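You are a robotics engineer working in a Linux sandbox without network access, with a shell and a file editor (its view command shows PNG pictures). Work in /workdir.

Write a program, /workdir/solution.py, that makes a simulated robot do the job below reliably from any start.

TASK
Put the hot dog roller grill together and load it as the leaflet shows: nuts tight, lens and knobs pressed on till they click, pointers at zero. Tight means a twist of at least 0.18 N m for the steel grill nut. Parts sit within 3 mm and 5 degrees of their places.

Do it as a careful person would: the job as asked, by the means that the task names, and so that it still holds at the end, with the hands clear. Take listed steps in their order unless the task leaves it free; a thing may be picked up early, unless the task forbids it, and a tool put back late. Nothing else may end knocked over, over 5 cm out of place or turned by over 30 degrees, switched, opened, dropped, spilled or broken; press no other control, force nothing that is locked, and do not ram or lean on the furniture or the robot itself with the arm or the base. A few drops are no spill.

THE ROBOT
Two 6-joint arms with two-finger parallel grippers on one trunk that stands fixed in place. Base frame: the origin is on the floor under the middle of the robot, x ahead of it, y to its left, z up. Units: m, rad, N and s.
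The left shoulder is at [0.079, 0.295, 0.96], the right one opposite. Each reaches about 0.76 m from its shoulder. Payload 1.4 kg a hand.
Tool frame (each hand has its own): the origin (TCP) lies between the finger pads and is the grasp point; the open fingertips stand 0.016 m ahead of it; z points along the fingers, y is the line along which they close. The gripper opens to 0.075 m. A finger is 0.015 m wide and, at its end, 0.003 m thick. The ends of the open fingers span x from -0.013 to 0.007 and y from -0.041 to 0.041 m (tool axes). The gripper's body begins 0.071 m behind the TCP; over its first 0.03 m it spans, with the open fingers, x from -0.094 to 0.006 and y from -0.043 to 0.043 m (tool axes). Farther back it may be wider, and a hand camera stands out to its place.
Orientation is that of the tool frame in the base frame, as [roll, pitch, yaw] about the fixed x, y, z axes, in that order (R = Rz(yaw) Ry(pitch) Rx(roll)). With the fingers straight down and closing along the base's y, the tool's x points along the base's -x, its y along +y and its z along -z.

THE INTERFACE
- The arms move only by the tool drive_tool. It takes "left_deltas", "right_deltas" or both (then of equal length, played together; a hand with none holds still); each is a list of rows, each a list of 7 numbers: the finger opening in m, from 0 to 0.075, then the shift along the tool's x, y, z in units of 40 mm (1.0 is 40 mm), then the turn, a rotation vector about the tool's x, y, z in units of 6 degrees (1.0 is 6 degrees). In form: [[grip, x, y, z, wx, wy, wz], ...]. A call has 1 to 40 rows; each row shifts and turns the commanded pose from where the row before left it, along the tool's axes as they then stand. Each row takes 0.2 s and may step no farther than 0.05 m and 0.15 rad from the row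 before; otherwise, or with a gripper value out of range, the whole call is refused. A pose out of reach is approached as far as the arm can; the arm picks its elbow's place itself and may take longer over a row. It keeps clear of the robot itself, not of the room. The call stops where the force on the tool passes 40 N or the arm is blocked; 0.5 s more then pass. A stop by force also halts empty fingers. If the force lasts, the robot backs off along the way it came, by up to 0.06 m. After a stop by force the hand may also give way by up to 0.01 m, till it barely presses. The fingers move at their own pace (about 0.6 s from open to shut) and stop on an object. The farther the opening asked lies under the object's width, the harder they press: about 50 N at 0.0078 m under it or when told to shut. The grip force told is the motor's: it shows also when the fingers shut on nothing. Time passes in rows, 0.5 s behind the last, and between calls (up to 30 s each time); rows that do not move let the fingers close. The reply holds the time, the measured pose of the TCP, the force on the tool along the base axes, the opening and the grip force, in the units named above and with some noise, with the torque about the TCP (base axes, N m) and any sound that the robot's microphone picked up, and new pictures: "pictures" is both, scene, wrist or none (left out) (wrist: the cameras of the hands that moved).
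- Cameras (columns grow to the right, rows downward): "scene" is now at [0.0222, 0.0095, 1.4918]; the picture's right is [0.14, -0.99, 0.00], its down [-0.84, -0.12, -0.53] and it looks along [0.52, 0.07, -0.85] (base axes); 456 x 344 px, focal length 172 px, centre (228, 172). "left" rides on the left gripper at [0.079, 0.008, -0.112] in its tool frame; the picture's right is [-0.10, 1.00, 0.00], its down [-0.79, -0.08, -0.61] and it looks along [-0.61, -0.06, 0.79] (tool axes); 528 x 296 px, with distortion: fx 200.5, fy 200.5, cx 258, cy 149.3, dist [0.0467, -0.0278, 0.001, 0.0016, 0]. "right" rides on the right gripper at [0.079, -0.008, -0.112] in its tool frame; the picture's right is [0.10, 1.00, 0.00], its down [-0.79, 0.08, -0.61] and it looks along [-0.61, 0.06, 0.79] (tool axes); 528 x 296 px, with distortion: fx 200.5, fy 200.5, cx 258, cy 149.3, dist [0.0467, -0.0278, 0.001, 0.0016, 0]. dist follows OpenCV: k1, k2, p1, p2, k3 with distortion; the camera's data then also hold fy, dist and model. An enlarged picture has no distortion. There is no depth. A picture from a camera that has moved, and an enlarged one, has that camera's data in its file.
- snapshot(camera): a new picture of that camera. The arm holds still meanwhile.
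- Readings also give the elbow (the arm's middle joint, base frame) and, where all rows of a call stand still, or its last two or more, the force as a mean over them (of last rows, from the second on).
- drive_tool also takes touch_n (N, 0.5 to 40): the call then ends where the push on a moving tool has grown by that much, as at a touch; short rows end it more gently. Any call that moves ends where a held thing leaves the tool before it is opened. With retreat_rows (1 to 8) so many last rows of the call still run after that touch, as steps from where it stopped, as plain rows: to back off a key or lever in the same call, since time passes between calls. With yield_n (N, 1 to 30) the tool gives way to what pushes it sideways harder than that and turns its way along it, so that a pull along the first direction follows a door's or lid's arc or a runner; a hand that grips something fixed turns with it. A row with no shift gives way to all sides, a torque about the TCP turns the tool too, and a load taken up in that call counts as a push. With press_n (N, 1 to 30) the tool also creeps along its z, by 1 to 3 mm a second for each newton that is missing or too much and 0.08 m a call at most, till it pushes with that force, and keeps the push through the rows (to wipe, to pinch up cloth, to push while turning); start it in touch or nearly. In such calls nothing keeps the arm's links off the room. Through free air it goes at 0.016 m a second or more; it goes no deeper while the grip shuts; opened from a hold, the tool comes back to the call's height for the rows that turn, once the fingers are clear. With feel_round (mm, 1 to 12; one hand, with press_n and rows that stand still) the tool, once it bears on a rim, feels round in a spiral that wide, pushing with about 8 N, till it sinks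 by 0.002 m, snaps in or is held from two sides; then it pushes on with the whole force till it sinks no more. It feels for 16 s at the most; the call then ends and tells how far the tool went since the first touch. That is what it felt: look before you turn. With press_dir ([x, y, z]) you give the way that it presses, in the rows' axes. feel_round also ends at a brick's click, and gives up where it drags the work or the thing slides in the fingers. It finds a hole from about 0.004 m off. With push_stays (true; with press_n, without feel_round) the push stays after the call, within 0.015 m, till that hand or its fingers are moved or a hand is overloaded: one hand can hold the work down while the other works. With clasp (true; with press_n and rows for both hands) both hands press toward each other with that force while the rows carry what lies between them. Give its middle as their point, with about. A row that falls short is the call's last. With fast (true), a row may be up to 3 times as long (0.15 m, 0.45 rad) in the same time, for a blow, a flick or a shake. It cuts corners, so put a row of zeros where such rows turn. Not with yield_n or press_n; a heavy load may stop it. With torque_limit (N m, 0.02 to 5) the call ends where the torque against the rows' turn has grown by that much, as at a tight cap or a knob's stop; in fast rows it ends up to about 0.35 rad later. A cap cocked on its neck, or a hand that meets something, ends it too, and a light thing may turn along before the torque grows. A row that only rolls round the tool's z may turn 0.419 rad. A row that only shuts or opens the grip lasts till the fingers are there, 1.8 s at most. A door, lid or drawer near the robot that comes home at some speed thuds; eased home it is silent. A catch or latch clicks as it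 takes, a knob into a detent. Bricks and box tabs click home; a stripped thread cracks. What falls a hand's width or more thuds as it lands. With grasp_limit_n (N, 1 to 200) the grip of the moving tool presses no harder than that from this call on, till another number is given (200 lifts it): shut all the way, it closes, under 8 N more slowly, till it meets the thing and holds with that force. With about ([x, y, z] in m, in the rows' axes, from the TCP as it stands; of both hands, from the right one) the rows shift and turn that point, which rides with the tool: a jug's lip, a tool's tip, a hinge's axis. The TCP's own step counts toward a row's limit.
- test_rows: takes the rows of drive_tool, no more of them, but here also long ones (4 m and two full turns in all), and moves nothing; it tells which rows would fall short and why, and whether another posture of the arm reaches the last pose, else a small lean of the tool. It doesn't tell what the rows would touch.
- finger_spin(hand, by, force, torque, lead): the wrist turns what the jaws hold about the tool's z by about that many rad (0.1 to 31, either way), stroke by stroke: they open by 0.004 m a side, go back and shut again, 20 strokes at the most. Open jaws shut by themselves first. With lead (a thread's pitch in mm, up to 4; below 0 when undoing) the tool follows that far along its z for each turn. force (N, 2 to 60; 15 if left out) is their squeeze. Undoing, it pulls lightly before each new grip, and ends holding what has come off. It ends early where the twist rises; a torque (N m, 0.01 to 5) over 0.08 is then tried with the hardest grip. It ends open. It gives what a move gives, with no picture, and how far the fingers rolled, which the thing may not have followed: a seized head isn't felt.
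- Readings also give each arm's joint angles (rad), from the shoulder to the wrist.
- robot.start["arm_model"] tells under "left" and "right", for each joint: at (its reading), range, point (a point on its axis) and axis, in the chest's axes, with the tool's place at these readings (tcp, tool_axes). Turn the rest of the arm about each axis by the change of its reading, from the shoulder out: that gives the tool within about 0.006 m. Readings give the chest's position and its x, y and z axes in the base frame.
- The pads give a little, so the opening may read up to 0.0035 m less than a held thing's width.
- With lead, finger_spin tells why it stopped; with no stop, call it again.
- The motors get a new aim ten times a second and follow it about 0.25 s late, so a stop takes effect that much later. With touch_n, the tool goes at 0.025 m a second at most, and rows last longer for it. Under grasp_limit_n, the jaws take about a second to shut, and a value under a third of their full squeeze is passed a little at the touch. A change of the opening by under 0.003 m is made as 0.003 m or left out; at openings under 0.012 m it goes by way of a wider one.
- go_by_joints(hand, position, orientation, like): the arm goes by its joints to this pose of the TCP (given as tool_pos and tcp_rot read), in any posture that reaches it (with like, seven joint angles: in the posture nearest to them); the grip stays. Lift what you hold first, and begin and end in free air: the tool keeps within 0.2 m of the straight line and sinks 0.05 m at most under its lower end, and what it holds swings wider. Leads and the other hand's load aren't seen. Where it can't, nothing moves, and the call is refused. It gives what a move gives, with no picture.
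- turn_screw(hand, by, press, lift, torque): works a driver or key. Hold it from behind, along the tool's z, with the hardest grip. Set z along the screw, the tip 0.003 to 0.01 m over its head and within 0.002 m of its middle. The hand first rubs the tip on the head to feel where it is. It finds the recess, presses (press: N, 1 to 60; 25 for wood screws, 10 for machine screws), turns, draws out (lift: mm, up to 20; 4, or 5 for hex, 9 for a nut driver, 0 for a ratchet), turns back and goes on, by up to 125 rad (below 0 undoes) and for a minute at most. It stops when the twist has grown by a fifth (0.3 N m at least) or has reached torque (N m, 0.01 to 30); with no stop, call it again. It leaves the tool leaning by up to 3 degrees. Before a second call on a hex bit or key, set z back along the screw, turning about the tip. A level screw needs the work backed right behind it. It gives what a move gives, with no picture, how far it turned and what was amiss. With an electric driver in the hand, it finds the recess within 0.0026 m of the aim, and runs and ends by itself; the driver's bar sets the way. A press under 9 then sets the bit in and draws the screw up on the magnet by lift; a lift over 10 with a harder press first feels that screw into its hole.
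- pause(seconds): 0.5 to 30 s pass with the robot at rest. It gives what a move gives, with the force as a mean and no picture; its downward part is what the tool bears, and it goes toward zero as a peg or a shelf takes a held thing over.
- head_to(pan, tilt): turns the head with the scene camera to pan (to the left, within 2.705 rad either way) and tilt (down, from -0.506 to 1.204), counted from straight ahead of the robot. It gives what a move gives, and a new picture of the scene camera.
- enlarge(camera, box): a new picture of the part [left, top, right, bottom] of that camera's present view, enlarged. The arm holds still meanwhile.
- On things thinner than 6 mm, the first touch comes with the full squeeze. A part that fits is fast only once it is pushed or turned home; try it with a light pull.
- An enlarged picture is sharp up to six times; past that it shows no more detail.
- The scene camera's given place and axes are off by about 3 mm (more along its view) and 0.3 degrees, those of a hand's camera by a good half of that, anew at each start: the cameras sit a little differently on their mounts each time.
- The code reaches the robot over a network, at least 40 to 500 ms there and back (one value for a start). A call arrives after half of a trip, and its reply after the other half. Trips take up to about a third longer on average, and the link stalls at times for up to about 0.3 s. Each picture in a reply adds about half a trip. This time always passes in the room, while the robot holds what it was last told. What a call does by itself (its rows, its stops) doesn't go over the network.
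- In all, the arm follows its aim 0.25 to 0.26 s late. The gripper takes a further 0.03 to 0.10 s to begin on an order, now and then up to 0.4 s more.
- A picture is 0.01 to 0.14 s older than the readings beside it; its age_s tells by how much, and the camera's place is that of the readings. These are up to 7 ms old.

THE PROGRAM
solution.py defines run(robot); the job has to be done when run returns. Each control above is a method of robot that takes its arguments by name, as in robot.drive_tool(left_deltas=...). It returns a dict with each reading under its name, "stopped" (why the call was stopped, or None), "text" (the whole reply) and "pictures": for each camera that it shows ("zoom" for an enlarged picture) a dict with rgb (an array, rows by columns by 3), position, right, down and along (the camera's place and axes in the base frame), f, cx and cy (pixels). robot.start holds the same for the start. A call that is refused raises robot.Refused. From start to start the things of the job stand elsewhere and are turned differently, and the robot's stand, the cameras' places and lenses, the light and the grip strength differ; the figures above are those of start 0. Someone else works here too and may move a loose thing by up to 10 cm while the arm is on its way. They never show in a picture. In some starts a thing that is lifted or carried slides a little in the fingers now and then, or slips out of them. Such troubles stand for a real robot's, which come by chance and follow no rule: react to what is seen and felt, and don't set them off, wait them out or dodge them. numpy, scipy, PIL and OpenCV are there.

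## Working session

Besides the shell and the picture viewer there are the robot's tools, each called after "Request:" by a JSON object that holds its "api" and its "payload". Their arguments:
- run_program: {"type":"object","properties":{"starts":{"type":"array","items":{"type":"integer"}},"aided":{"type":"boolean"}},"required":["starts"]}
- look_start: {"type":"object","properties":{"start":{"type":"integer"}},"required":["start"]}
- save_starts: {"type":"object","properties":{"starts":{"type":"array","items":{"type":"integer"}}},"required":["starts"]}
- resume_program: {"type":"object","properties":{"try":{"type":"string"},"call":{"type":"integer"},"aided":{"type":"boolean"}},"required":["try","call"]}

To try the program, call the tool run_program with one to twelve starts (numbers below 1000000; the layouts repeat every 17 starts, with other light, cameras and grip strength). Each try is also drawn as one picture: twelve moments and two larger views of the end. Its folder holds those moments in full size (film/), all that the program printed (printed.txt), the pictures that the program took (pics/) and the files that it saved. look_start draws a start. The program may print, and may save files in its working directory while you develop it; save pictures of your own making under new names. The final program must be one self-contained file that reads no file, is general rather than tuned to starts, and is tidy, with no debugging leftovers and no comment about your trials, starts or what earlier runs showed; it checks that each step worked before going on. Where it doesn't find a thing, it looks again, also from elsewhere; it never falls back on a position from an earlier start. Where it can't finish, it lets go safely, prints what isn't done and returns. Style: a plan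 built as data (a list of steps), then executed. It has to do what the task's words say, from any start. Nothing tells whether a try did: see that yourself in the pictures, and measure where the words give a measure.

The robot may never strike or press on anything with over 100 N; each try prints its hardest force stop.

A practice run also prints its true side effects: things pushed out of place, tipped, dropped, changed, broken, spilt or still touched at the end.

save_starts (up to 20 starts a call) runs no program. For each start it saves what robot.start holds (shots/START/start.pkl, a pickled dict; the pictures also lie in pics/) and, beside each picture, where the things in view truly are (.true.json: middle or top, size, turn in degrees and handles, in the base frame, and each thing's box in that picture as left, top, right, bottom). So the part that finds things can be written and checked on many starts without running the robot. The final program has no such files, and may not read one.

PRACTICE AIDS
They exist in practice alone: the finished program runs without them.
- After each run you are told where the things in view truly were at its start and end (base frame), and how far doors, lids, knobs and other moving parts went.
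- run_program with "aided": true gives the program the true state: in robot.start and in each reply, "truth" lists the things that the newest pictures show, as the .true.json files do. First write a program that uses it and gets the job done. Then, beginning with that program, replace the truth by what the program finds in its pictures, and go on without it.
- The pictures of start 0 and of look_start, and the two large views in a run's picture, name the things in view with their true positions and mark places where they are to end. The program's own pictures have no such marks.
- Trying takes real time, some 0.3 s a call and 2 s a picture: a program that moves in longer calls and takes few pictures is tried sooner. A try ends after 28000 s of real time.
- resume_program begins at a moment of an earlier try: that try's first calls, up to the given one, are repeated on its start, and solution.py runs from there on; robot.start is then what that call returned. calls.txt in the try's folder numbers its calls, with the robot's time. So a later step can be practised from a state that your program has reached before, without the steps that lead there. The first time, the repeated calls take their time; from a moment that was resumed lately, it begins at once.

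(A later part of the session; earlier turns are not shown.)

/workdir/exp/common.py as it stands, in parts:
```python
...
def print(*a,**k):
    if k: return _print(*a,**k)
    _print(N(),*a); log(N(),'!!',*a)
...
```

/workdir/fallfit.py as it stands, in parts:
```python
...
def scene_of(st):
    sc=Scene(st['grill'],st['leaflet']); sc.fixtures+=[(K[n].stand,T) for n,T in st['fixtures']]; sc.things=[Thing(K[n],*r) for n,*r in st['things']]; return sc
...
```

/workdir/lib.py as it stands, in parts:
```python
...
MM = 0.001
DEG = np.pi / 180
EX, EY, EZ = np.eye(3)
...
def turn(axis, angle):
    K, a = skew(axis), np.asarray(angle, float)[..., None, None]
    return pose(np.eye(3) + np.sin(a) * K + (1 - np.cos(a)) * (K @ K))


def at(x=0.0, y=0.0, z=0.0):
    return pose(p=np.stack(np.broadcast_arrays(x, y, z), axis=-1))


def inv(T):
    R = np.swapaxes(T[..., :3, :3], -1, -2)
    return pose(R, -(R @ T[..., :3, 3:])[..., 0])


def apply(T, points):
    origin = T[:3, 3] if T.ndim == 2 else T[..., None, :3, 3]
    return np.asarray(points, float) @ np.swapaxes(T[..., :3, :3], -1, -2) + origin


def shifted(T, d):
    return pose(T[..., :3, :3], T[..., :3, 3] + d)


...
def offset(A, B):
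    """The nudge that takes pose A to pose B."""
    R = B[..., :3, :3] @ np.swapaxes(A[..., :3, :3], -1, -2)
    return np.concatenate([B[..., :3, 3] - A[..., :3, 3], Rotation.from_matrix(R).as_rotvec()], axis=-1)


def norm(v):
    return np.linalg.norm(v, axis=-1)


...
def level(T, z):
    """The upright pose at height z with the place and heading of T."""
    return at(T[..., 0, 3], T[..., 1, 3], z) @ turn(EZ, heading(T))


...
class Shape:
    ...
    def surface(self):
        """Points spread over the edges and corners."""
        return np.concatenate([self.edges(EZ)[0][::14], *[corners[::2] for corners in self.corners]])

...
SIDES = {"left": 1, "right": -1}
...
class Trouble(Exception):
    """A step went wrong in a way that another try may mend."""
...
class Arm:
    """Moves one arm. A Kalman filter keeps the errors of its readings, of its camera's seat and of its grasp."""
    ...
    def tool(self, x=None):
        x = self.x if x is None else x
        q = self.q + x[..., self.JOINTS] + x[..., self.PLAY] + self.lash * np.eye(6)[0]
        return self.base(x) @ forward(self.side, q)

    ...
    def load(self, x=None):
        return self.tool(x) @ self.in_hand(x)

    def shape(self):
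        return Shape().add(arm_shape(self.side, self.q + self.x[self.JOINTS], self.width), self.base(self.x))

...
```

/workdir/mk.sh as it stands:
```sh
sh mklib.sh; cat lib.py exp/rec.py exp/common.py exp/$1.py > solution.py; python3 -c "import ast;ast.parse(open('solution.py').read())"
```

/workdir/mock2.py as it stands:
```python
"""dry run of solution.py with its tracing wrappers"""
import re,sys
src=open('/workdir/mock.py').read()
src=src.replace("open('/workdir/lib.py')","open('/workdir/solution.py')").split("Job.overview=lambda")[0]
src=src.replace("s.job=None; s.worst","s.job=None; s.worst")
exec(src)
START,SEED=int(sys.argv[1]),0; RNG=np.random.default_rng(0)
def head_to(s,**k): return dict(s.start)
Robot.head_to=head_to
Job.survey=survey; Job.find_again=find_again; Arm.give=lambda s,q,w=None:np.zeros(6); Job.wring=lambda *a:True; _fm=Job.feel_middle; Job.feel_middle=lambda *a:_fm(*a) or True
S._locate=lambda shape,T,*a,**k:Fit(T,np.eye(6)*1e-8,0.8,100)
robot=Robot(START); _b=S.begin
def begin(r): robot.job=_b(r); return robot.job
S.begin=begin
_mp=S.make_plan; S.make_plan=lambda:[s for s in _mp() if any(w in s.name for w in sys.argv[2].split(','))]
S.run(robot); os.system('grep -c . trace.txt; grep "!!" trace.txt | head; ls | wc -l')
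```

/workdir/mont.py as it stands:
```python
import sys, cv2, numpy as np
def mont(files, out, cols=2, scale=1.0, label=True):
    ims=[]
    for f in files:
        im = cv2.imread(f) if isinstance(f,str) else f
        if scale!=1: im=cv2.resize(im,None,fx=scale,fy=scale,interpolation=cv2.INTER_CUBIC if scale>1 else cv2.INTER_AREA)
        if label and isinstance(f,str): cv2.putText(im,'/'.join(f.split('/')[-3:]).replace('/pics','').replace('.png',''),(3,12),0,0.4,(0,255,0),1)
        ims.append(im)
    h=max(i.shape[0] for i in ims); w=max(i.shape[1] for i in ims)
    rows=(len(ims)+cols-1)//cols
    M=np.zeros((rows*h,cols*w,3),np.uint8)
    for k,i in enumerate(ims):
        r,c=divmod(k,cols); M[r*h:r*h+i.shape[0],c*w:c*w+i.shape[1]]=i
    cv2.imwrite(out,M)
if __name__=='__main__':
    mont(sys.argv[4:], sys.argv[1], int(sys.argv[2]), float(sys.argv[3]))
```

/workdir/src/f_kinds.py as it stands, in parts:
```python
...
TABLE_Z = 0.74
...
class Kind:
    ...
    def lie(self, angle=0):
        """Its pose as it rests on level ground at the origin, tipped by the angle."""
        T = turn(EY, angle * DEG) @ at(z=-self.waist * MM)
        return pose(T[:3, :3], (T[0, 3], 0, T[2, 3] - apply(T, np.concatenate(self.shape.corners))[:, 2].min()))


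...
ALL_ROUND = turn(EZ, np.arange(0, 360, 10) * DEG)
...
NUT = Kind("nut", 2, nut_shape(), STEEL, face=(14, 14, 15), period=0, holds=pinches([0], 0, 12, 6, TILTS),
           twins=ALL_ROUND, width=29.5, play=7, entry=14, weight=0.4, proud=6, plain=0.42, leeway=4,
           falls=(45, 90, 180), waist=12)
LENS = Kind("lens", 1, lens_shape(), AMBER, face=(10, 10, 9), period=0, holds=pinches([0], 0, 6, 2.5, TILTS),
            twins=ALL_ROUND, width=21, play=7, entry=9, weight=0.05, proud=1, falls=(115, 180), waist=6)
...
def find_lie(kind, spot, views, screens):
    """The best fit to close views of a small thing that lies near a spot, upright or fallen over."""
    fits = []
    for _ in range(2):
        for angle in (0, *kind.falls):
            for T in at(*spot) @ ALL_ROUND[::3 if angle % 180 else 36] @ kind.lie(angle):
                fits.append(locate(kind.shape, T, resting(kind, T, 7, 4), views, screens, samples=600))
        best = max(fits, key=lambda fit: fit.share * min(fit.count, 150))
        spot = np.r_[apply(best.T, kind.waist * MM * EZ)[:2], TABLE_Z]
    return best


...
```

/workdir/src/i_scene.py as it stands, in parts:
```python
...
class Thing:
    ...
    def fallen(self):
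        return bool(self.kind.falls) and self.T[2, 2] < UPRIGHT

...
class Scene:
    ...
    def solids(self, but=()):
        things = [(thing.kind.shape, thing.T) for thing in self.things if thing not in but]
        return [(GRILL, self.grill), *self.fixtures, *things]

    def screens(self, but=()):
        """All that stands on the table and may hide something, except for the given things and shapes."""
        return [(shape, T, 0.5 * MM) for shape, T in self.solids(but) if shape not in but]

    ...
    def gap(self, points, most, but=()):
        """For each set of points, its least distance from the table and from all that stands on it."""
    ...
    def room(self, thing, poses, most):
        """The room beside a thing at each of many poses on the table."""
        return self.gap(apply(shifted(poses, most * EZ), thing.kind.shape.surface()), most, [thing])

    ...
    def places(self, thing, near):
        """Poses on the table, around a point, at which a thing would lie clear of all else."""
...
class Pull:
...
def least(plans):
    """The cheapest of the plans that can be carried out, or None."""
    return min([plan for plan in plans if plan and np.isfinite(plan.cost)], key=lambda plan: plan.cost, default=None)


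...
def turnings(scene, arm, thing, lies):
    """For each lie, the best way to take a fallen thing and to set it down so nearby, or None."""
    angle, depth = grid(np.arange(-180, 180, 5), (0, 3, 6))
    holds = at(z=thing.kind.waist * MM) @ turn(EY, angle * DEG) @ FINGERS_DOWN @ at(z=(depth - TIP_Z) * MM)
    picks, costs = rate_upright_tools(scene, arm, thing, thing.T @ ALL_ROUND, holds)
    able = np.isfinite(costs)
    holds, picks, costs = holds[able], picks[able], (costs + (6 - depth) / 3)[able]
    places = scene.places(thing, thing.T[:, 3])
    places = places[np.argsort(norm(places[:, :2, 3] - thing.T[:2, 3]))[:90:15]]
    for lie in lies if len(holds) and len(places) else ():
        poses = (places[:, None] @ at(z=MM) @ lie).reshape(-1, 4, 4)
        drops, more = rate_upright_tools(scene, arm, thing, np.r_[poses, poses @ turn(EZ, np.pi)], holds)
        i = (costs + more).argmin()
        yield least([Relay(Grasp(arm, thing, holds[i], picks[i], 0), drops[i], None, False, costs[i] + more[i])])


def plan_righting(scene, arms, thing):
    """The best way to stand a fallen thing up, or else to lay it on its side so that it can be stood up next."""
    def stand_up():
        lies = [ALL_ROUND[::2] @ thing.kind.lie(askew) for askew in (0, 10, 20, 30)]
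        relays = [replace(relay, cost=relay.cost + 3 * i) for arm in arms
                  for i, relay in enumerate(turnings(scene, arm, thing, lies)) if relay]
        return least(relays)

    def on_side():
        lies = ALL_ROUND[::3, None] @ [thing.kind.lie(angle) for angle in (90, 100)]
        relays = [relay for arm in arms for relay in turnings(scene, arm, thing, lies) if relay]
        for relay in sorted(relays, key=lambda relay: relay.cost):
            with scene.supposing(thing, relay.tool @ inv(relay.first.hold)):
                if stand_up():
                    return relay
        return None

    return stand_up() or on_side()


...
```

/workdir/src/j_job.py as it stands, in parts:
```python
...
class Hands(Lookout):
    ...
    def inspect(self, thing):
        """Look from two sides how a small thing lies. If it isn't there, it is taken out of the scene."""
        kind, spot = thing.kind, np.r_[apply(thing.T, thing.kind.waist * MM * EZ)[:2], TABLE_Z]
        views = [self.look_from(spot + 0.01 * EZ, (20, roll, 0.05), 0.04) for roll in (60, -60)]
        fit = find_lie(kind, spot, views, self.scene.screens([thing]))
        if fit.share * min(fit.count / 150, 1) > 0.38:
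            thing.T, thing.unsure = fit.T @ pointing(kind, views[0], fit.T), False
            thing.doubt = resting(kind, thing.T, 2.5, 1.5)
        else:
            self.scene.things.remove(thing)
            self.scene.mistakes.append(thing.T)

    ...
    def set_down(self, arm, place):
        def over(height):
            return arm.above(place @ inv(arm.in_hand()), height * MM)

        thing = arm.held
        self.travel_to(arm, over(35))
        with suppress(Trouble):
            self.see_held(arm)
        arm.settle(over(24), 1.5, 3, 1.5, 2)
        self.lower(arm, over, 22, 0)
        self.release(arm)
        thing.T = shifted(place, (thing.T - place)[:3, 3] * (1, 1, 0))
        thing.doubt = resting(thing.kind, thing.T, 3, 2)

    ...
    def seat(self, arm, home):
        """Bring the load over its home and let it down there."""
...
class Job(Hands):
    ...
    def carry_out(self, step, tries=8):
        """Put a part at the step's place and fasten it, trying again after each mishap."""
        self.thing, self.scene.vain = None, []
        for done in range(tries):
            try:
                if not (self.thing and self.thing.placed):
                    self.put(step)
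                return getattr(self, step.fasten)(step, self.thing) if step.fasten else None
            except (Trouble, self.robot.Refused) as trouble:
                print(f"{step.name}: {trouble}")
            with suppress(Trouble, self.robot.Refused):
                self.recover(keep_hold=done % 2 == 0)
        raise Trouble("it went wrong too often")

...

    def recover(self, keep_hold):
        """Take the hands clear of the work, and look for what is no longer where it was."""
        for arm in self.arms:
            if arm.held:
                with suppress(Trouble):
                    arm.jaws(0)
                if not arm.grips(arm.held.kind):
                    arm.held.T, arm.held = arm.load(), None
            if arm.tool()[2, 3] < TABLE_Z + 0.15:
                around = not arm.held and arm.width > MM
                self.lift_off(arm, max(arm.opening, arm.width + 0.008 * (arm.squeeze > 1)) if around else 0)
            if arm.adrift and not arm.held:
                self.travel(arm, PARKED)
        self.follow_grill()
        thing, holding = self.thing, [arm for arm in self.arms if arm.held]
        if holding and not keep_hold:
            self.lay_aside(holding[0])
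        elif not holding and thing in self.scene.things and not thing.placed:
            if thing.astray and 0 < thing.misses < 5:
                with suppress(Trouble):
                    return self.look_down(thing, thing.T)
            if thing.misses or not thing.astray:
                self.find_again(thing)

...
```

Request:
{"api": "run_program", "payload": {"starts": [0,5,7,15]}}

```text
start 0: the program ran to its end; ended at 991 s after 436 calls; force stops 0; side effects: none; picture: runs/030_start0/film.png
truly, at the start (base frame, m): roller grill middle [0.57, 0.015, 0.795], turned -90.0 degrees; black drip pan middle [0.71, -0.352, 0.748], turned -79.0 degrees; grill roller middle [0.462, 0.427, 0.76], turned 2.0 degrees; grill roller middle [0.463, 0.377, 0.76], turned 2.0 degrees; grill roller middle [0.465, 0.327, 0.76], turned 2.0 degrees; grill roller middle [0.467, 0.277, 0.76], turned 2.0 degrees; grill roller middle [0.468, 0.226, 0.76], turned 2.0 degrees; axle cover middle [0.644, 0.315, 0.746], turned -6.0 degrees; axle cover middle [0.768, 0.318, 0.746], turned 57.0 degrees; splash guard middle [0.475, -0.403, 0.782], turned -7.0 degrees; smoked wiener middle [0.468, -0.173, 0.756], turned 0.0 degrees; smoked wiener middle [0.468, -0.223, 0.756], turned 0.0 degrees; smoked wiener middle [0.468, -0.277, 0.756], turned 0.0 degrees; smoked wiener middle [0.468, -0.323, 0.756], turned 0.0 degrees; steel grill nut middle [0.425, 0.138, 0.749], turned -26.0 degrees; grill knob middle [0.367, 0.066, 0.751], turned -109.0 degrees
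truly, at the end (base frame, m): roller grill middle [0.57, 0.015, 0.795], turned -90.0 degrees; black drip pan middle [0.71, -0.352, 0.748], turned -79.0 degrees; grill roller middle [0.462, 0.427, 0.76], turned 2.0 degrees; grill roller middle [0.463, 0.377, 0.76], turned 2.0 degrees; grill roller middle [0.465, 0.327, 0.76], turned 2.0 degrees; grill roller middle [0.467, 0.277, 0.76], turned 2.0 degrees; grill roller middle [0.468, 0.226, 0.76], turned 2.0 degrees; axle cover middle [0.644, 0.315, 0.746], turned -6.0 degrees; axle cover middle [0.768, 0.318, 0.746], turned 57.0 degrees; splash guard middle [0.475, -0.403, 0.782], turned -7.0 degrees; smoked wiener middle [0.468, -0.173, 0.756], turned 0.0 degrees; smoked wiener middle [0.468, -0.223, 0.756], turned 0.0 degrees; smoked wiener middle [0.468, -0.277, 0.756], turned 0.0 degrees; smoked wiener middle [0.468, -0.323, 0.756], turned 0.0 degrees; steel grill nut middle [0.382, -0.045, 0.749], turned -158.0 degrees; grill knob middle [0.433, 0.094, 0.751], turned -109.0 degrees
#15 [1, 4, 2, 5, 2, 2, 1, 1]
#31 drop lens [420.7 25.4 797.5] tipped 45
#69 trouble lens the lens isn't where it was
#128 trouble lens no lens is to be seen
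#168 trouble lens no lens is to be seen
#211 trouble lens no lens is to be seen
#251 trouble lens no lens is to be seen
#290 trouble lens no lens is to be seen
#300 drop nut [421.0 -45.8 800.4] tipped 60
#318 GOT IT nut 0 t 737
#341 drop nut [412.7 40.5 798.8] tipped 55
#421 GOT IT nut 0 t 967

start 5: the program ran to its end; ended at 774 s after 325 calls; force stops 0; side effects: none; picture: runs/030_start5/film.png
truly, at the start (base frame, m): roller grill middle [0.42, -0.335, 0.795], turned -90.0 degrees; black drip pan middle [0.585, -0.667, 0.748], turned -57.0 degrees; grill roller middle [0.337, 0.062, 0.76], turned 3.0 degrees; grill roller middle [0.339, 0.012, 0.76], turned 3.0 degrees; grill roller middle [0.342, -0.038, 0.76], turned 3.0 degrees; grill roller middle [0.344, -0.088, 0.76], turned 3.0 degrees; grill roller middle [0.347, -0.14, 0.76], turned 3.0 degrees; axle cover middle [0.515, -0.03, 0.746], turned 3.0 degrees; axle cover middle [0.645, 0.036, 0.746], turned 152.0 degrees; splash guard middle [0.378, -0.766, 0.782], turned 3.0 degrees; smoked wiener middle [0.384, -0.512, 0.756], turned -5.0 degrees; smoked wiener middle [0.379, -0.561, 0.756], turned -5.0 degrees; smoked wiener middle [0.374, -0.614, 0.756], turned -5.0 degrees; smoked wiener middle [0.37, -0.661, 0.756], turned -5.0 degrees; steel grill nut middle [0.241, -0.194, 0.749], turned -99.0 degrees; grill knob middle [0.242, -0.271, 0.751], turned 107.0 degrees
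truly, at the end (base frame, m): roller grill middle [0.42, -0.335, 0.795], turned -90.0 degrees; black drip pan middle [0.585, -0.667, 0.748], turned -57.0 degrees; grill roller middle [0.337, 0.062, 0.76], turned 3.0 degrees; grill roller middle [0.339, 0.012, 0.76], turned 3.0 degrees; grill roller middle [0.342, -0.039, 0.76], turned 3.0 degrees; grill roller middle [0.344, -0.089, 0.76], turned 3.0 degrees; grill roller middle [0.347, -0.14, 0.76], turned 3.0 degrees; axle cover middle [0.515, -0.03, 0.746], turned 3.0 degrees; axle cover middle [0.645, 0.036, 0.746], turned 152.0 degrees; splash guard middle [0.378, -0.766, 0.782], turned 3.0 degrees; smoked wiener middle [0.384, -0.512, 0.756], turned -5.0 degrees; smoked wiener middle [0.379, -0.561, 0.756], turned -5.0 degrees; smoked wiener middle [0.374, -0.614, 0.756], turned -5.0 degrees; smoked wiener middle [0.37, -0.661, 0.756], turned -5.0 degrees; steel grill nut middle [0.27, -0.068, 0.755], turned -84.0 degrees; grill knob middle [0.241, -0.273, 0.751], turned 106.0 degrees
#16 [1, 4, 2, 5, 2, 2, 1, 1]
#26 TROUBLE lens the lens isn't where it was
#40 drop nut [260.6 -471.2 799.3] tipped 54
#131 GOT IT nut 0 t 307
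#150 drop nut [246.0 -235.1 789.7] tipped 39
#171 trouble nut no hand gets hold of the nut
#192 trouble nut no hand gets hold of the nut
#212 trouble nut no hand gets hold of the nut
#232 trouble nut no hand gets hold of the nut
#296 trouble nut no hand gets hold of the nut
#315 trouble nut no hand gets hold of the nut

start 7: the program ran to its end; ended at 735 s after 360 calls; force stops 0; side effects: none; picture: runs/030_start7/film.png
truly, at the start (base frame, m): roller grill middle [0.57, 0.015, 0.795], turned -90.0 degrees; black drip pan middle [0.678, -0.287, 0.748], turned -165.0 degrees; grill roller middle [0.477, 0.396, 0.76], turned -1.0 degrees; grill roller middle [0.476, 0.346, 0.76], turned -1.0 degrees; grill roller middle [0.475, 0.296, 0.76], turned -1.0 degrees; grill roller middle [0.475, 0.246, 0.76], turned -1.0 degrees; grill roller middle [0.474, 0.194, 0.76], turned -1.0 degrees; axle cover middle [0.635, 0.252, 0.746], turned 9.0 degrees; axle cover middle [0.744, 0.392, 0.746], turned -163.0 degrees; splash guard middle [0.454, -0.39, 0.782], turned 4.0 degrees; smoked wiener middle [0.445, -0.169, 0.756], turned 0.0 degrees; smoked wiener middle [0.445, -0.219, 0.756], turned 0.0 degrees; smoked wiener middle [0.445, -0.272, 0.756], turned 0.0 degrees; smoked wiener middle [0.445, -0.319, 0.756], turned 0.0 degrees; steel grill nut middle [0.409, 0.143, 0.749], turned -99.0 degrees; grill knob middle [0.402, 0.078, 0.751], turned 98.0 degrees
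truly, at the end (base frame, m): roller grill middle [0.57, 0.015, 0.795], turned -90.0 degrees; black drip pan middle [0.678, -0.287, 0.748], turned -165.0 degrees; grill roller middle [0.477, 0.396, 0.76], turned -1.0 degrees; grill roller middle [0.476, 0.346, 0.76], turned -1.0 degrees; grill roller middle [0.475, 0.296, 0.76], turned -1.0 degrees; grill roller middle [0.475, 0.246, 0.76], turned -1.0 degrees; grill roller middle [0.474, 0.194, 0.76], turned -1.0 degrees; axle cover middle [0.635, 0.252, 0.746], turned 9.0 degrees; axle cover middle [0.744, 0.392, 0.746], turned -163.0 degrees; splash guard middle [0.454, -0.39, 0.782], turned 4.0 degrees; smoked wiener middle [0.445, -0.169, 0.756], turned 0.0 degrees; smoked wiener middle [0.445, -0.219, 0.756], turned 0.0 degrees; smoked wiener middle [0.445, -0.272, 0.756], turned 0.0 degrees; smoked wiener middle [0.445, -0.319, 0.756], turned 0.0 degrees; steel grill nut middle [0.377, -0.009, 0.749], turned 165.0 degrees; grill knob middle [0.402, 0.079, 0.751], turned 98.0 degrees
#15 [1, 4, 2, 5, 2, 2, 1, 1]
#31 drop lens [406.8 45.6 797.5] tipped 45
#42 trouble lens no hand gets hold of the lens
#97 trouble lens no lens is to be seen
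#122 GOT IT lens 2 t 259
#145 drop nut [420.8 -14.2 797.5] tipped 55
#164 trouble nut no hand gets hold of the nut
#182 trouble nut no hand gets hold of the nut
#200 trouble nut no hand gets hold of the nut
#218 trouble nut no hand gets hold of the nut
#236 trouble nut no hand gets hold of the nut
#254 trouble nut no hand gets hold of the nut
#269 drop nut [418.8 -6.3 803.4] tipped 74
#345 GOT IT nut 0 t 709

start 15: the program ran to its end; ended at 395 s after 211 calls; force stops 0; side effects: none; picture: runs/030_start15/film.png
truly, at the start (base frame, m): roller grill middle [0.407, -0.34, 0.795], turned -85.0 degrees; black drip pan middle [0.592, -0.653, 0.748], turned -65.0 degrees; grill roller middle [0.421, 0.09, 0.76], turned -12.0 degrees; grill roller middle [0.41, 0.041, 0.76], turned -12.0 degrees; grill roller middle [0.4, -0.008, 0.76], turned -12.0 degrees; grill roller middle [0.39, -0.057, 0.76], turned -12.0 degrees; grill roller middle [0.38, -0.107, 0.76], turned -12.0 degrees; axle cover middle [0.625, -0.093, 0.746], turned 89.0 degrees; axle cover middle [0.607, 0.069, 0.746], turned 142.0 degrees; splash guard middle [0.33, -0.757, 0.782], turned 1.0 degrees; smoked wiener middle [0.326, -0.527, 0.756], turned 4.0 degrees; smoked wiener middle [0.329, -0.577, 0.756], turned 4.0 degrees; smoked wiener middle [0.333, -0.63, 0.756], turned 4.0 degrees; smoked wiener middle [0.336, -0.677, 0.756], turned 4.0 degrees; steel grill nut middle [0.215, -0.216, 0.749], turned -155.0 degrees; grill knob middle [0.252, -0.289, 0.751], turned -101.0 degrees
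truly, at the end (base frame, m): roller grill middle [0.407, -0.34, 0.795], turned -85.0 degrees; black drip pan middle [0.592, -0.653, 0.748], turned -65.0 degrees; grill roller middle [0.421, 0.09, 0.76], turned -12.0 degrees; grill roller middle [0.41, 0.041, 0.76], turned -12.0 degrees; grill roller middle [0.4, -0.008, 0.76], turned -12.0 degrees; grill roller middle [0.39, -0.057, 0.76], turned -12.0 degrees; grill roller middle [0.38, -0.107, 0.76], turned -12.0 degrees; axle cover middle [0.625, -0.093, 0.746], turned 89.0 degrees; axle cover middle [0.607, 0.069, 0.746], turned 142.0 degrees; splash guard middle [0.33, -0.757, 0.782], turned 1.0 degrees; smoked wiener middle [0.326, -0.527, 0.756], turned 4.0 degrees; smoked wiener middle [0.329, -0.577, 0.756], turned 4.0 degrees; smoked wiener middle [0.333, -0.63, 0.756], turned 4.0 degrees; smoked wiener middle [0.336, -0.677, 0.756], turned 4.0 degrees; steel grill nut middle [0.214, -0.25, 0.749], turned 8.0 degrees; grill knob middle [0.252, -0.289, 0.751], turned -101.0 degrees
#16 [1, 4, 2, 5, 2, 2, 1, 1]
#32 no place
#55 drop nut [257.1 -453.6 797.3] tipped 40
#73 GOT IT nut 0 t 142
#93 drop nut [264.3 -231.6 795.9] tipped 41
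#115 trouble nut no hand gets hold of the nut
#135 trouble nut no hand gets hold of the nut
#195 GOT IT nut 2 t 372
```

```bash
cd /workdir; f(){ grep -v "  mv\| swing\|  rest\|jaws\|take_hold\|OVER\|REALIGN\|>> pick\|<< lower\|>> recover" runs/030_start$1/trace.txt | awk -v a=$2 -v b=$3 '{n=substr($1,2)+0} n>=a && n<=b' | grep -v "^#[0-9]* !!" | cut -c1-110; }; echo ==0; f 0 31 128; echo ==5; f 5 20 27; f 5 150 192; echo ==7; f 7 31 164
```

```text
==0
#31 == drop lens [420.7 25.4 797.5] tipped 45
#36 >> find_again lens [-151.9 12.9 57.5] yaw -127.8
#38 << sight lens [-116.0 57.7 -0.1] yaw -0.1
#38 >> inspect lens [457 70 740]
#42   lie share 0.34 n 182 tip 110
#42 << inspect False tip 0 [457 70 740]
#51 << sight lens none
#51 >> inspect lens [438 82 740]
#55   lie share 0.36 n 170 tip 110
#55 << inspect False tip 0 [438 82 740]
#55 >> inspect lens [456 49 740]
#59   lie share 0.33 n 188 tip 108
#59 << inspect False tip 0 [456 49 740]
#59 >> inspect lens [410 106 740]
#63   lie share 0.17 n 173 tip 114
#63 << inspect False tip 0 [410 106 740]
#63 >> inspect lens [458 115 740]
#67   lie share 0.44 n 135 tip 115
#67 << inspect True tip 115 [460 115 754]
#67 >> relay lens left->None cost 4.7 tip 115 -> 90 tilts 40 15 to [-152.0 54.4 10.8] yaw -88.5
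#69 SEE l lens FAIL share 0.26 n 70 off [-5.5 0.2 -3.0 0.5 -1.4 -1.8] sd [1.27 0.51 1.11 3.85 2.68 3.27] tool 
#69 == trouble lens the lens isn't where it was
#73 >> find_again lens [-112.1 102.3 13.9] yaw -5.3
#75 << sight lens none
#83 << sight lens none
#83 >> inspect lens [447 76 740]
#87   lie share 0.36 n 174 tip 110
#87 << inspect False tip 0 [447 76 740]
#87 >> inspect lens [419 100 740]
#91   lie share 0.25 n 167 tip 116
#91 << inspect False tip 0 [419 100 740]
#91 >> inspect lens [458 109 740]
#95   lie share 0.41 n 139 tip 114
#95 << inspect False tip 0 [458 109 740]
#95 >> inspect lens [456 40 740]
#99   lie share 0.30 n 143 tip 111
#99 << inspect False tip 0 [456 40 740]
#101 << sight lens none
#104 << sight lens none
#107 SEE r fingers ok share 0.80 n 123 off [-1.0 3.0 1.5 0.2 -0.1 0.0] sd [0.21 0.14 0.24 0.15 0.20 0.28] tool
#108 SEE r grill ok share 0.68 n 551 off [7.2 21.4 12.1 3.1 -2.2 -1.4] sd [0.35 0.22 0.36 0.14 0.17 0.09] tool
#109 SEE r grill ok share 0.72 n 939 off [0.2 -0.2 0.4 -0.1 -0.1 0.0] sd [0.13 0.09 0.15 0.06 0.07 0.04] tool 
#111 SEE r grill ok share 0.71 n 755 off [-0.4 1.0 1.9 0.1 -0.3 -0.0] sd [0.15 0.09 0.11 0.07 0.07 0.06] tool 
#113 SEE r grill ok share 0.77 n 582 off [-0.1 -1.4 0.1 -0.2 -0.1 -0.1] sd [0.11 0.20 0.18 0.09 0.07 0.04] too
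#115 << sight lens none
#118 << sight lens none
#121 << sight lens none
#123 << sight lens none
#126 << sight lens none
#128 << sight lens none
#128 == trouble lens no lens is to be seen
==5
#20 SEE r grill ok share 0.75 n 859 off [-0.0 -0.0 0.0 -0.0 0.2 0.0] sd [0.14 0.08 0.12 0.08 0.07 0.05] tool [
#22 SEE r grill ok share 0.77 n 745 off [0.7 0.1 1.5 0.2 -0.2 0.1] sd [0.15 0.09 0.13 0.06 0.06 0.05] tool [0.
#24 SEE r grill ok share 0.75 n 749 off [-0.9 0.5 -0.2 -0.1 0.2 0.1] sd [0.14 0.09 0.14 0.07 0.07 0.05] tool [
#26 SEE r lens FAIL share 0.03 n 61 off [-0.5 -0.4 -0.1 -0.0 0.0 0.0] sd [0.36 0.44 1.55 0.47 0.48 0.33] tool 
#26 == TROUBLE lens the lens isn't where it was
#150 == drop nut [246.0 -235.1 789.7] tipped 39
#155 >> find_again nut [-170.9 102.5 49.7] yaw 103.6
#158 << sight nut none
#167 << sight nut none
#167 >> inspect nut [249 -241 740]
#171   lie share 0.72 n 204 tip 39
#171 << inspect True tip 39 [252 -242 744]
#171 == trouble nut no hand gets hold of the nut
#175 >> find_again nut [-164.8 95.3 4.2] yaw -70.3
#178 << sight nut none
#187 << sight nut none
#187 >> inspect nut [249 -241 740]
#192   lie share 0.65 n 211 tip 39
#192 << inspect True tip 39 [252 -242 743]
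#192 == trouble nut no hand gets hold of the nut
==7
#31 == drop lens [406.8 45.6 797.5] tipped 45
#36 >> find_again lens [-161.9 27.3 57.5] yaw -127.8
#38 << sight lens [-151.0 39.6 -0.1] yaw -0.3
#38 >> inspect lens [418 58 740]
#42   lie share 0.42 n 168 tip 120
#42 << inspect True tip 120 [407 58 753]
#42 == trouble lens no hand gets hold of the lens
#46 >> find_again lens [-161.3 39.5 12.6] yaw 169.3
#48 << sight lens none
#56 << sight lens [-151.0 39.6 -0.1] yaw -0.3
#56 >> inspect lens [418 58 740]
#60   lie share 0.40 n 128 tip 119
#60 << inspect False tip 0 [418 58 740]
#60 >> inspect lens [411 48 740]
#64   lie share 0.53 n 95 tip 0
#64 << inspect False tip 0 [411 48 740]
#64 >> inspect lens [432 19 740]
#68   lie share 0.37 n 136 tip 110
#68 << inspect False tip 0 [432 19 740]
#70 << sight lens none
#73 << sight lens none
#76 SEE r fingers ok share 0.79 n 124 off [-0.6 1.5 2.1 0.1 -0.1 -0.0] sd [0.19 0.14 0.23 0.15 0.20 0.28] tool
#77 SEE r grill ok share 0.62 n 469 off [5.9 11.3 8.5 1.4 -1.5 2.2] sd [0.43 0.35 0.44 0.20 0.19 0.14] tool [-
#78 SEE r grill ok share 0.66 n 834 off [0.1 0.2 0.5 -0.0 0.1 0.0] sd [0.17 0.14 0.18 0.09 0.07 0.05] tool [-0
#80 SEE r grill ok share 0.65 n 755 off [-1.1 0.2 -0.7 0.0 -0.3 0.1] sd [0.15 0.09 0.12 0.07 0.08 0.06] tool [
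#82 SEE r grill ok share 0.70 n 579 off [0.7 -0.9 -0.6 0.1 -0.1 -0.1] sd [0.12 0.24 0.20 0.10 0.08 0.05] tool 
#84 << sight lens none
#86 << sight lens none
#89 << sight lens none
#91 << sight lens none
#94 << sight lens none
#97 << sight lens none
#97 == trouble lens no lens is to be seen
#107 << sight lens none
#107 >> inspect lens [402 51 740]
#111   lie share 0.38 n 165 tip 117
#111 << inspect False tip 0 [402 51 740]
#111 >> inspect lens [435 34 740]
#115   lie share 0.72 n 110 tip 0
#115 << inspect True tip 0 [416 57 739]
#117 SEE l lens ok share 0.77 n 51 off [-1.0 -0.6 0.4 -0.0 -0.0 -0.0] sd [0.31 0.47 0.63 0.39 0.37 0.28] tool 
#122 SEE l lens ok share 0.82 n 39 off [1.1 -1.7 -0.2 0.5 0.3 -0.0] sd [0.33 0.43 0.35 1.88 1.66 1.52] tool [0
#122 == GOT IT lens 2 t 259
#122 >> lay_aside 
#124 SEE l lens ok share 0.83 n 39 off [-0.0 -0.0 -0.0 0.1 0.2 0.0] sd [0.34 0.43 0.33 1.93 1.64 1.51] tool [-
#137 SEE r nut ok share 0.72 n 163 off [-3.0 1.7 0.2 0.1 0.3 0.1] sd [0.29 0.09 0.21 0.25 0.19 0.25] tool [0.9
#144 SEE r nut ok share 0.82 n 125 off [-1.5 0.1 -0.1 0.1 -0.2 -0.0] sd [0.38 0.11 0.15 0.26 0.18 1.51] tool [
#145 == drop nut [420.8 -14.2 797.5] tipped 55
#150 >> find_again nut [-148.3 -32.5 57.5] yaw 129.0
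#152 << sight nut none
#160 << sight nut none
#160 >> inspect nut [420 -84 740]
#164   lie share 0.52 n 228 tip 90
#164 << inspect True tip 90 [424 -85 755]
#164 == trouble nut no hand gets hold of the nut
```

```bash
cd /workdir; python3 mont.py v/a.png 4 0.5 runs/030_start0/o_0042_lie?.jpg runs/030_start0/o_0055_lie?.jpg runs/030_start7/o_0042_lie?.jpg runs/030_start7/o_0115_lie?.jpg runs/030_start7/o_0164_lie?.jpg runs/030_start5/o_0171_lie?.jpg $(ls runs/030_start15/o_*lie* | sed -n 3,4p) runs/030_start0/o_0067_lie?.jpg
```

```text
(no output)
```

View /workdir/v/a.png

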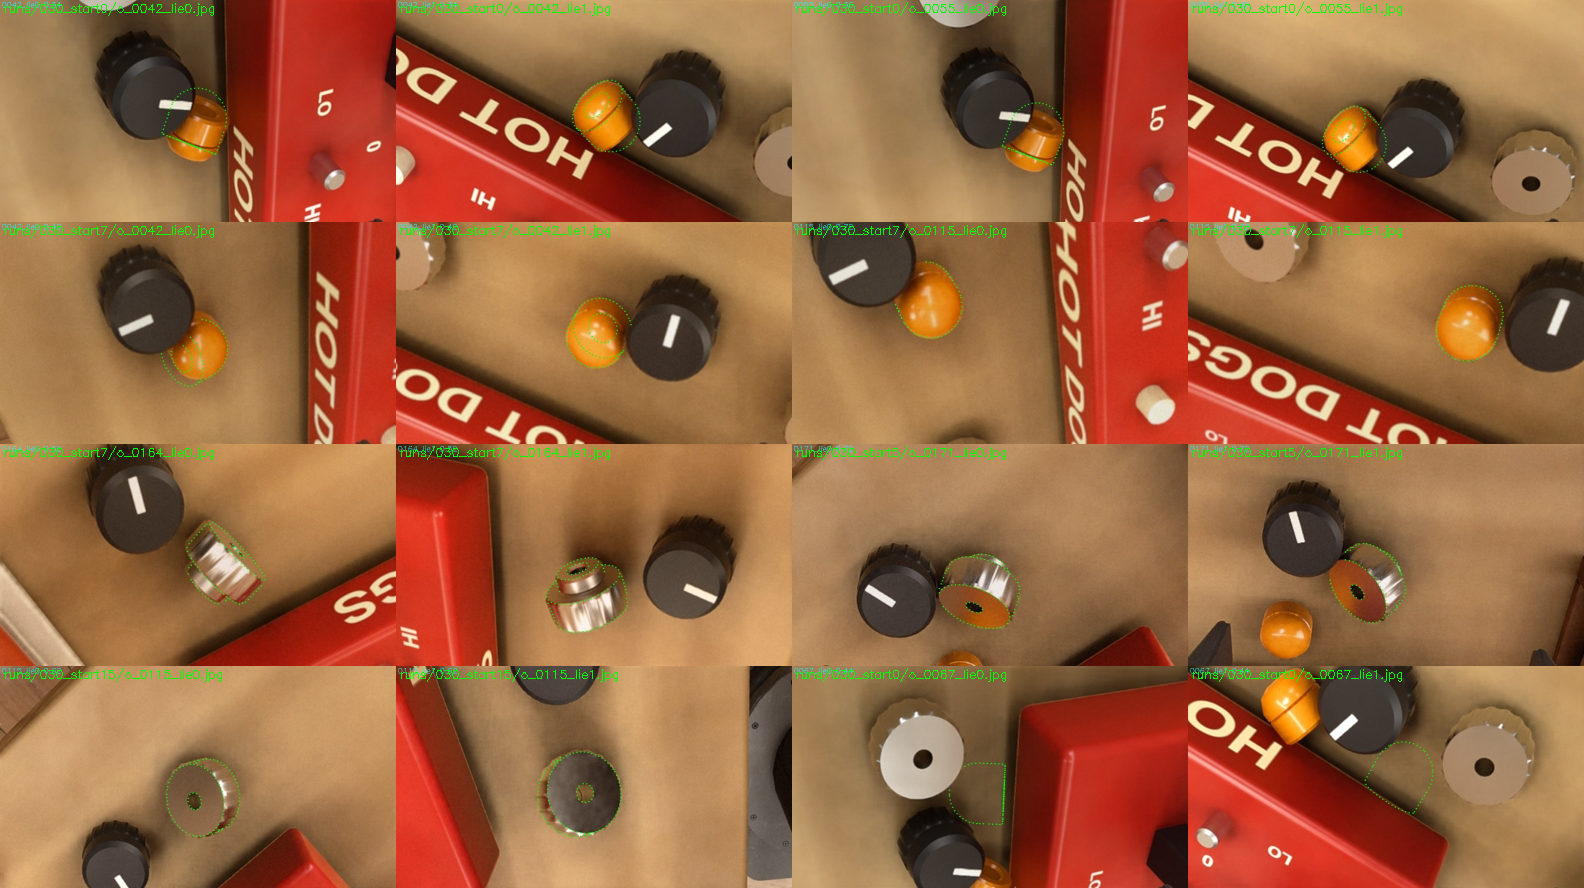

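```bash
cd /workdir; python3 - <<'EOF'
import sys; sys.path.insert(0,'/tmp'); from ed import sub
sub('f_kinds.py','min(fit.count, 150))','min(fit.count, 100))')
sub('j_job.py','min(fit.count / 150, 1) > 0.38','min(fit.count / 100, 1) > 0.38')
sub('j_job.py','''find_lie(kind, spot, views, self.scene.screens([thing]))''','''find_lie(kind, spot, views, self.scene.screens([thing], 2 * MM))''')
sub('i_scene.py','''    def screens(self, but=()):''','''    def screens(self, but=(), margin=0.5 * MM):''')
sub('i_scene.py','''[(shape, T, 0.5 * MM) for shape, T in self.solids(but)''','''[(shape, T, margin) for shape, T in self.solids(but)''')
sub('i_scene.py','''    places = places[np.argsort(norm(places[:, :2, 3] - thing.T[:2, 3]))[:90:15]]
''','''    places = places[np.argsort(norm(places[:, :2, 3] - thing.T[:2, 3]) - 20 * scene.room(thing, places, 0.02))[:90:15]]
''')
sub('i_scene.py','''    return stand_up() or on_side()
''','''    def make_room():
        near = [other for other in scene.things if other.kind.falls and not (other.placed or other.fallen())
                and norm(offset(other.T, thing.T)[:2]) < 0.05]
        return least(relay for other in near for arm in arms
                     for relay in turnings(scene, arm, other, [ALL_ROUND[::3] @ other.kind.lie()]))

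    return stand_up() or on_side() or make_room()
''')
sub('i_scene.py','''    """The best way to stand a fallen thing up, or else to lay it on its side so that it can be stood up next."""''','''    """The best way to stand a fallen thing up; or else to lay it so that it can be, or to move its neighbour away."""''')
sub('j_job.py','''self.recover(keep_hold=done % 2 == 0)''','''self.recover(keep=None if done % 2 else step.kind)''')
sub('j_job.py','''    def recover(self, keep_hold):
        """Take the hands clear of the work, and look for what is no longer where it was."""''','''    def recover(self, keep):
        """Take the hands clear, holding on only to a thing of the kind to keep, and look for what has moved."""''')
sub('j_job.py','''        if holding and not keep_hold:''','''        if holding and holding[0].held.kind is not keep:''')
sub('j_job.py','''        thing = arm.held
        self.seat(arm,''','''        thing = arm.held
        if thing.kind is not kind:
            raise Trouble(f"the {thing.kind.name} is still in the hand")
        self.seat(arm,''')
EOF
sh mklib.sh; cat > rstudy.py <<'EOF'
from fallfit import *
from multiprocessing import Pool
import copy
def setup(s):
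    d=f'/workdir/runs/030_start{s}'; fs=sorted(glob.glob(d+'/state_*.pkl'),key=lambda f:int(f.split('state_')[1].split('_')[0])); st=pickle.load(open(fs[0],'rb')); en=pickle.load(open(fs[-1],'rb')); out=[]
    for side,dd in zip(SIDES,en['arms']):
        a=Arm(types.SimpleNamespace(start=pickle.load(open(d+'/first.pkl','rb'))),side); dd.pop('held'); a.__dict__.update(dd); out.append(a)
    return scene_of(st),out
def make(s,seed):
    sc,arms=setup(s); rng=np.random.default_rng(seed); kind,ang=[(NUT,39),(NUT,90),(NUT,180),(LENS,115)][seed%4]
    th=rng.choice([t for t in sc.things if t.kind is kind]); p0=th.T[:3,3].copy()
    while True:
        T=at(*(p0[:2]+rng.normal(size=2)*0.025),TABLE_Z)@turn(EZ,rng.uniform(0,6.3))@kind.lie(ang)
        if sc.gap(apply(shifted(T,.003*EZ),kind.shape.surface())[None],.003,[th])[0]>0 and (inv(sc.leaflet)@T)[0,3]>-0.325: break
    th.T=T; return sc,arms,th,ang
def one(c):
    s,seed=c; sc,arms,th,ang=make(s,seed); o=f'{s} {seed} {th.kind.name} {ang} at {(th.T[:2,3]*1e3).round()}:'; t=time.time()
    for k in range(4):
        if not th.fallen(): return o+f' OK {time.time()-t:.0f}s'
        r=plan_righting(sc,arms,th)
        if not r: return o+' NONE'
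        x=r.first.thing; T=r.tool@inv(r.first.hold); a=np.arccos(T[2,2])/DEG; o+=f' {x.kind.name[0]}{r.first.arm.side[0]}{a:.0f}({r.cost:.0f})'
        x.T=level(T,TABLE_Z) if a<35 else T
    return o+' LOOP'
if __name__=='__main__':
    for o in Pool(2).imap(one,[(s,i) for s in map(int,sys.argv[1].split(',')) for i in range(int(sys.argv[2]))]): print(o,flush=True)
EOF
OMP_NUM_THREADS=1 timeout 570 python3 rstudy.py 7,15 12
```

```text
7 0 nut 39 at [397. 161.]: NONE
7 1 nut 90 at [424.  -6.]: nl100(1) nr30(11) OK 2s
7 2 nut 180 at [395. 136.]: nl100(5) nl30(18) OK 3s
7 3 lens 115 at [422.  22.]: ll30(13) OK 1s
7 4 nut 39 at [364. 153.]: nl0(1) OK 3s
7 5 nut 90 at [378. 128.]: nl10(5) OK 1s
7 6 nut 180 at [383. -21.]: nr100(5) nl20(8) OK 3s
7 7 lens 115 at [431.  48.]: ll100(3) lr20(11) OK 2s
7 8 nut 39 at [373. 119.]: nl0(1) OK 1s
7 9 nut 90 at [419. -47.]: nr20(9) OK 1s
7 10 nut 180 at [390. 127.]: nr100(5) nl30(11) OK 3s
7 11 lens 115 at [437.  73.]: kl0(1) lr30(13) OK 3s
15 0 nut 39 at [ 223. -454.]: nr0(3) OK 2s
15 1 nut 90 at [ 231. -208.]: nr100(13) nr30(12) OK 3s
15 2 nut 180 at [ 220. -479.]: nr100(6) nr30(15) OK 1s
15 3 lens 115 at [ 284. -417.]: lr100(10) lr30(15) OK 1s
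15 4 nut 39 at [ 245. -507.]: nr0(2) OK 2s
15 5 nut 90 at [ 272. -473.]: nr100(3) nr30(13) OK 1s
15 6 nut 180 at [ 256. -203.]: nl100(5) nr30(12) OK 4s
15 7 lens 115 at [ 234. -345.]: lr100(1) ll20(10) OK 3s
15 8 nut 39 at [ 263. -446.]: nr10(7) OK 0s
15 9 nut 90 at [ 226. -249.]: nr20(15) OK 2s
15 10 nut 180 at [ 227. -466.]: nr100(10) nr30(25) OK 1s
15 11 lens 115 at [ 240. -321.]: lr30(37) OK 0s
```

```bash
cd /workdir; sh mk.sh e13; timeout 500 python3 mock2.py 0 "roller 1,left nut,lens,left knob,wiener 1,drip"
```

```text
293
#2 !! [1, 4, 2, 5, 2, 2, 1, 1]
#212 !! END t 286 cpu 21
99
#2 [1, 4, 2, 5, 2, 2, 1, 1]
#212 END t 286 cpu 21
```

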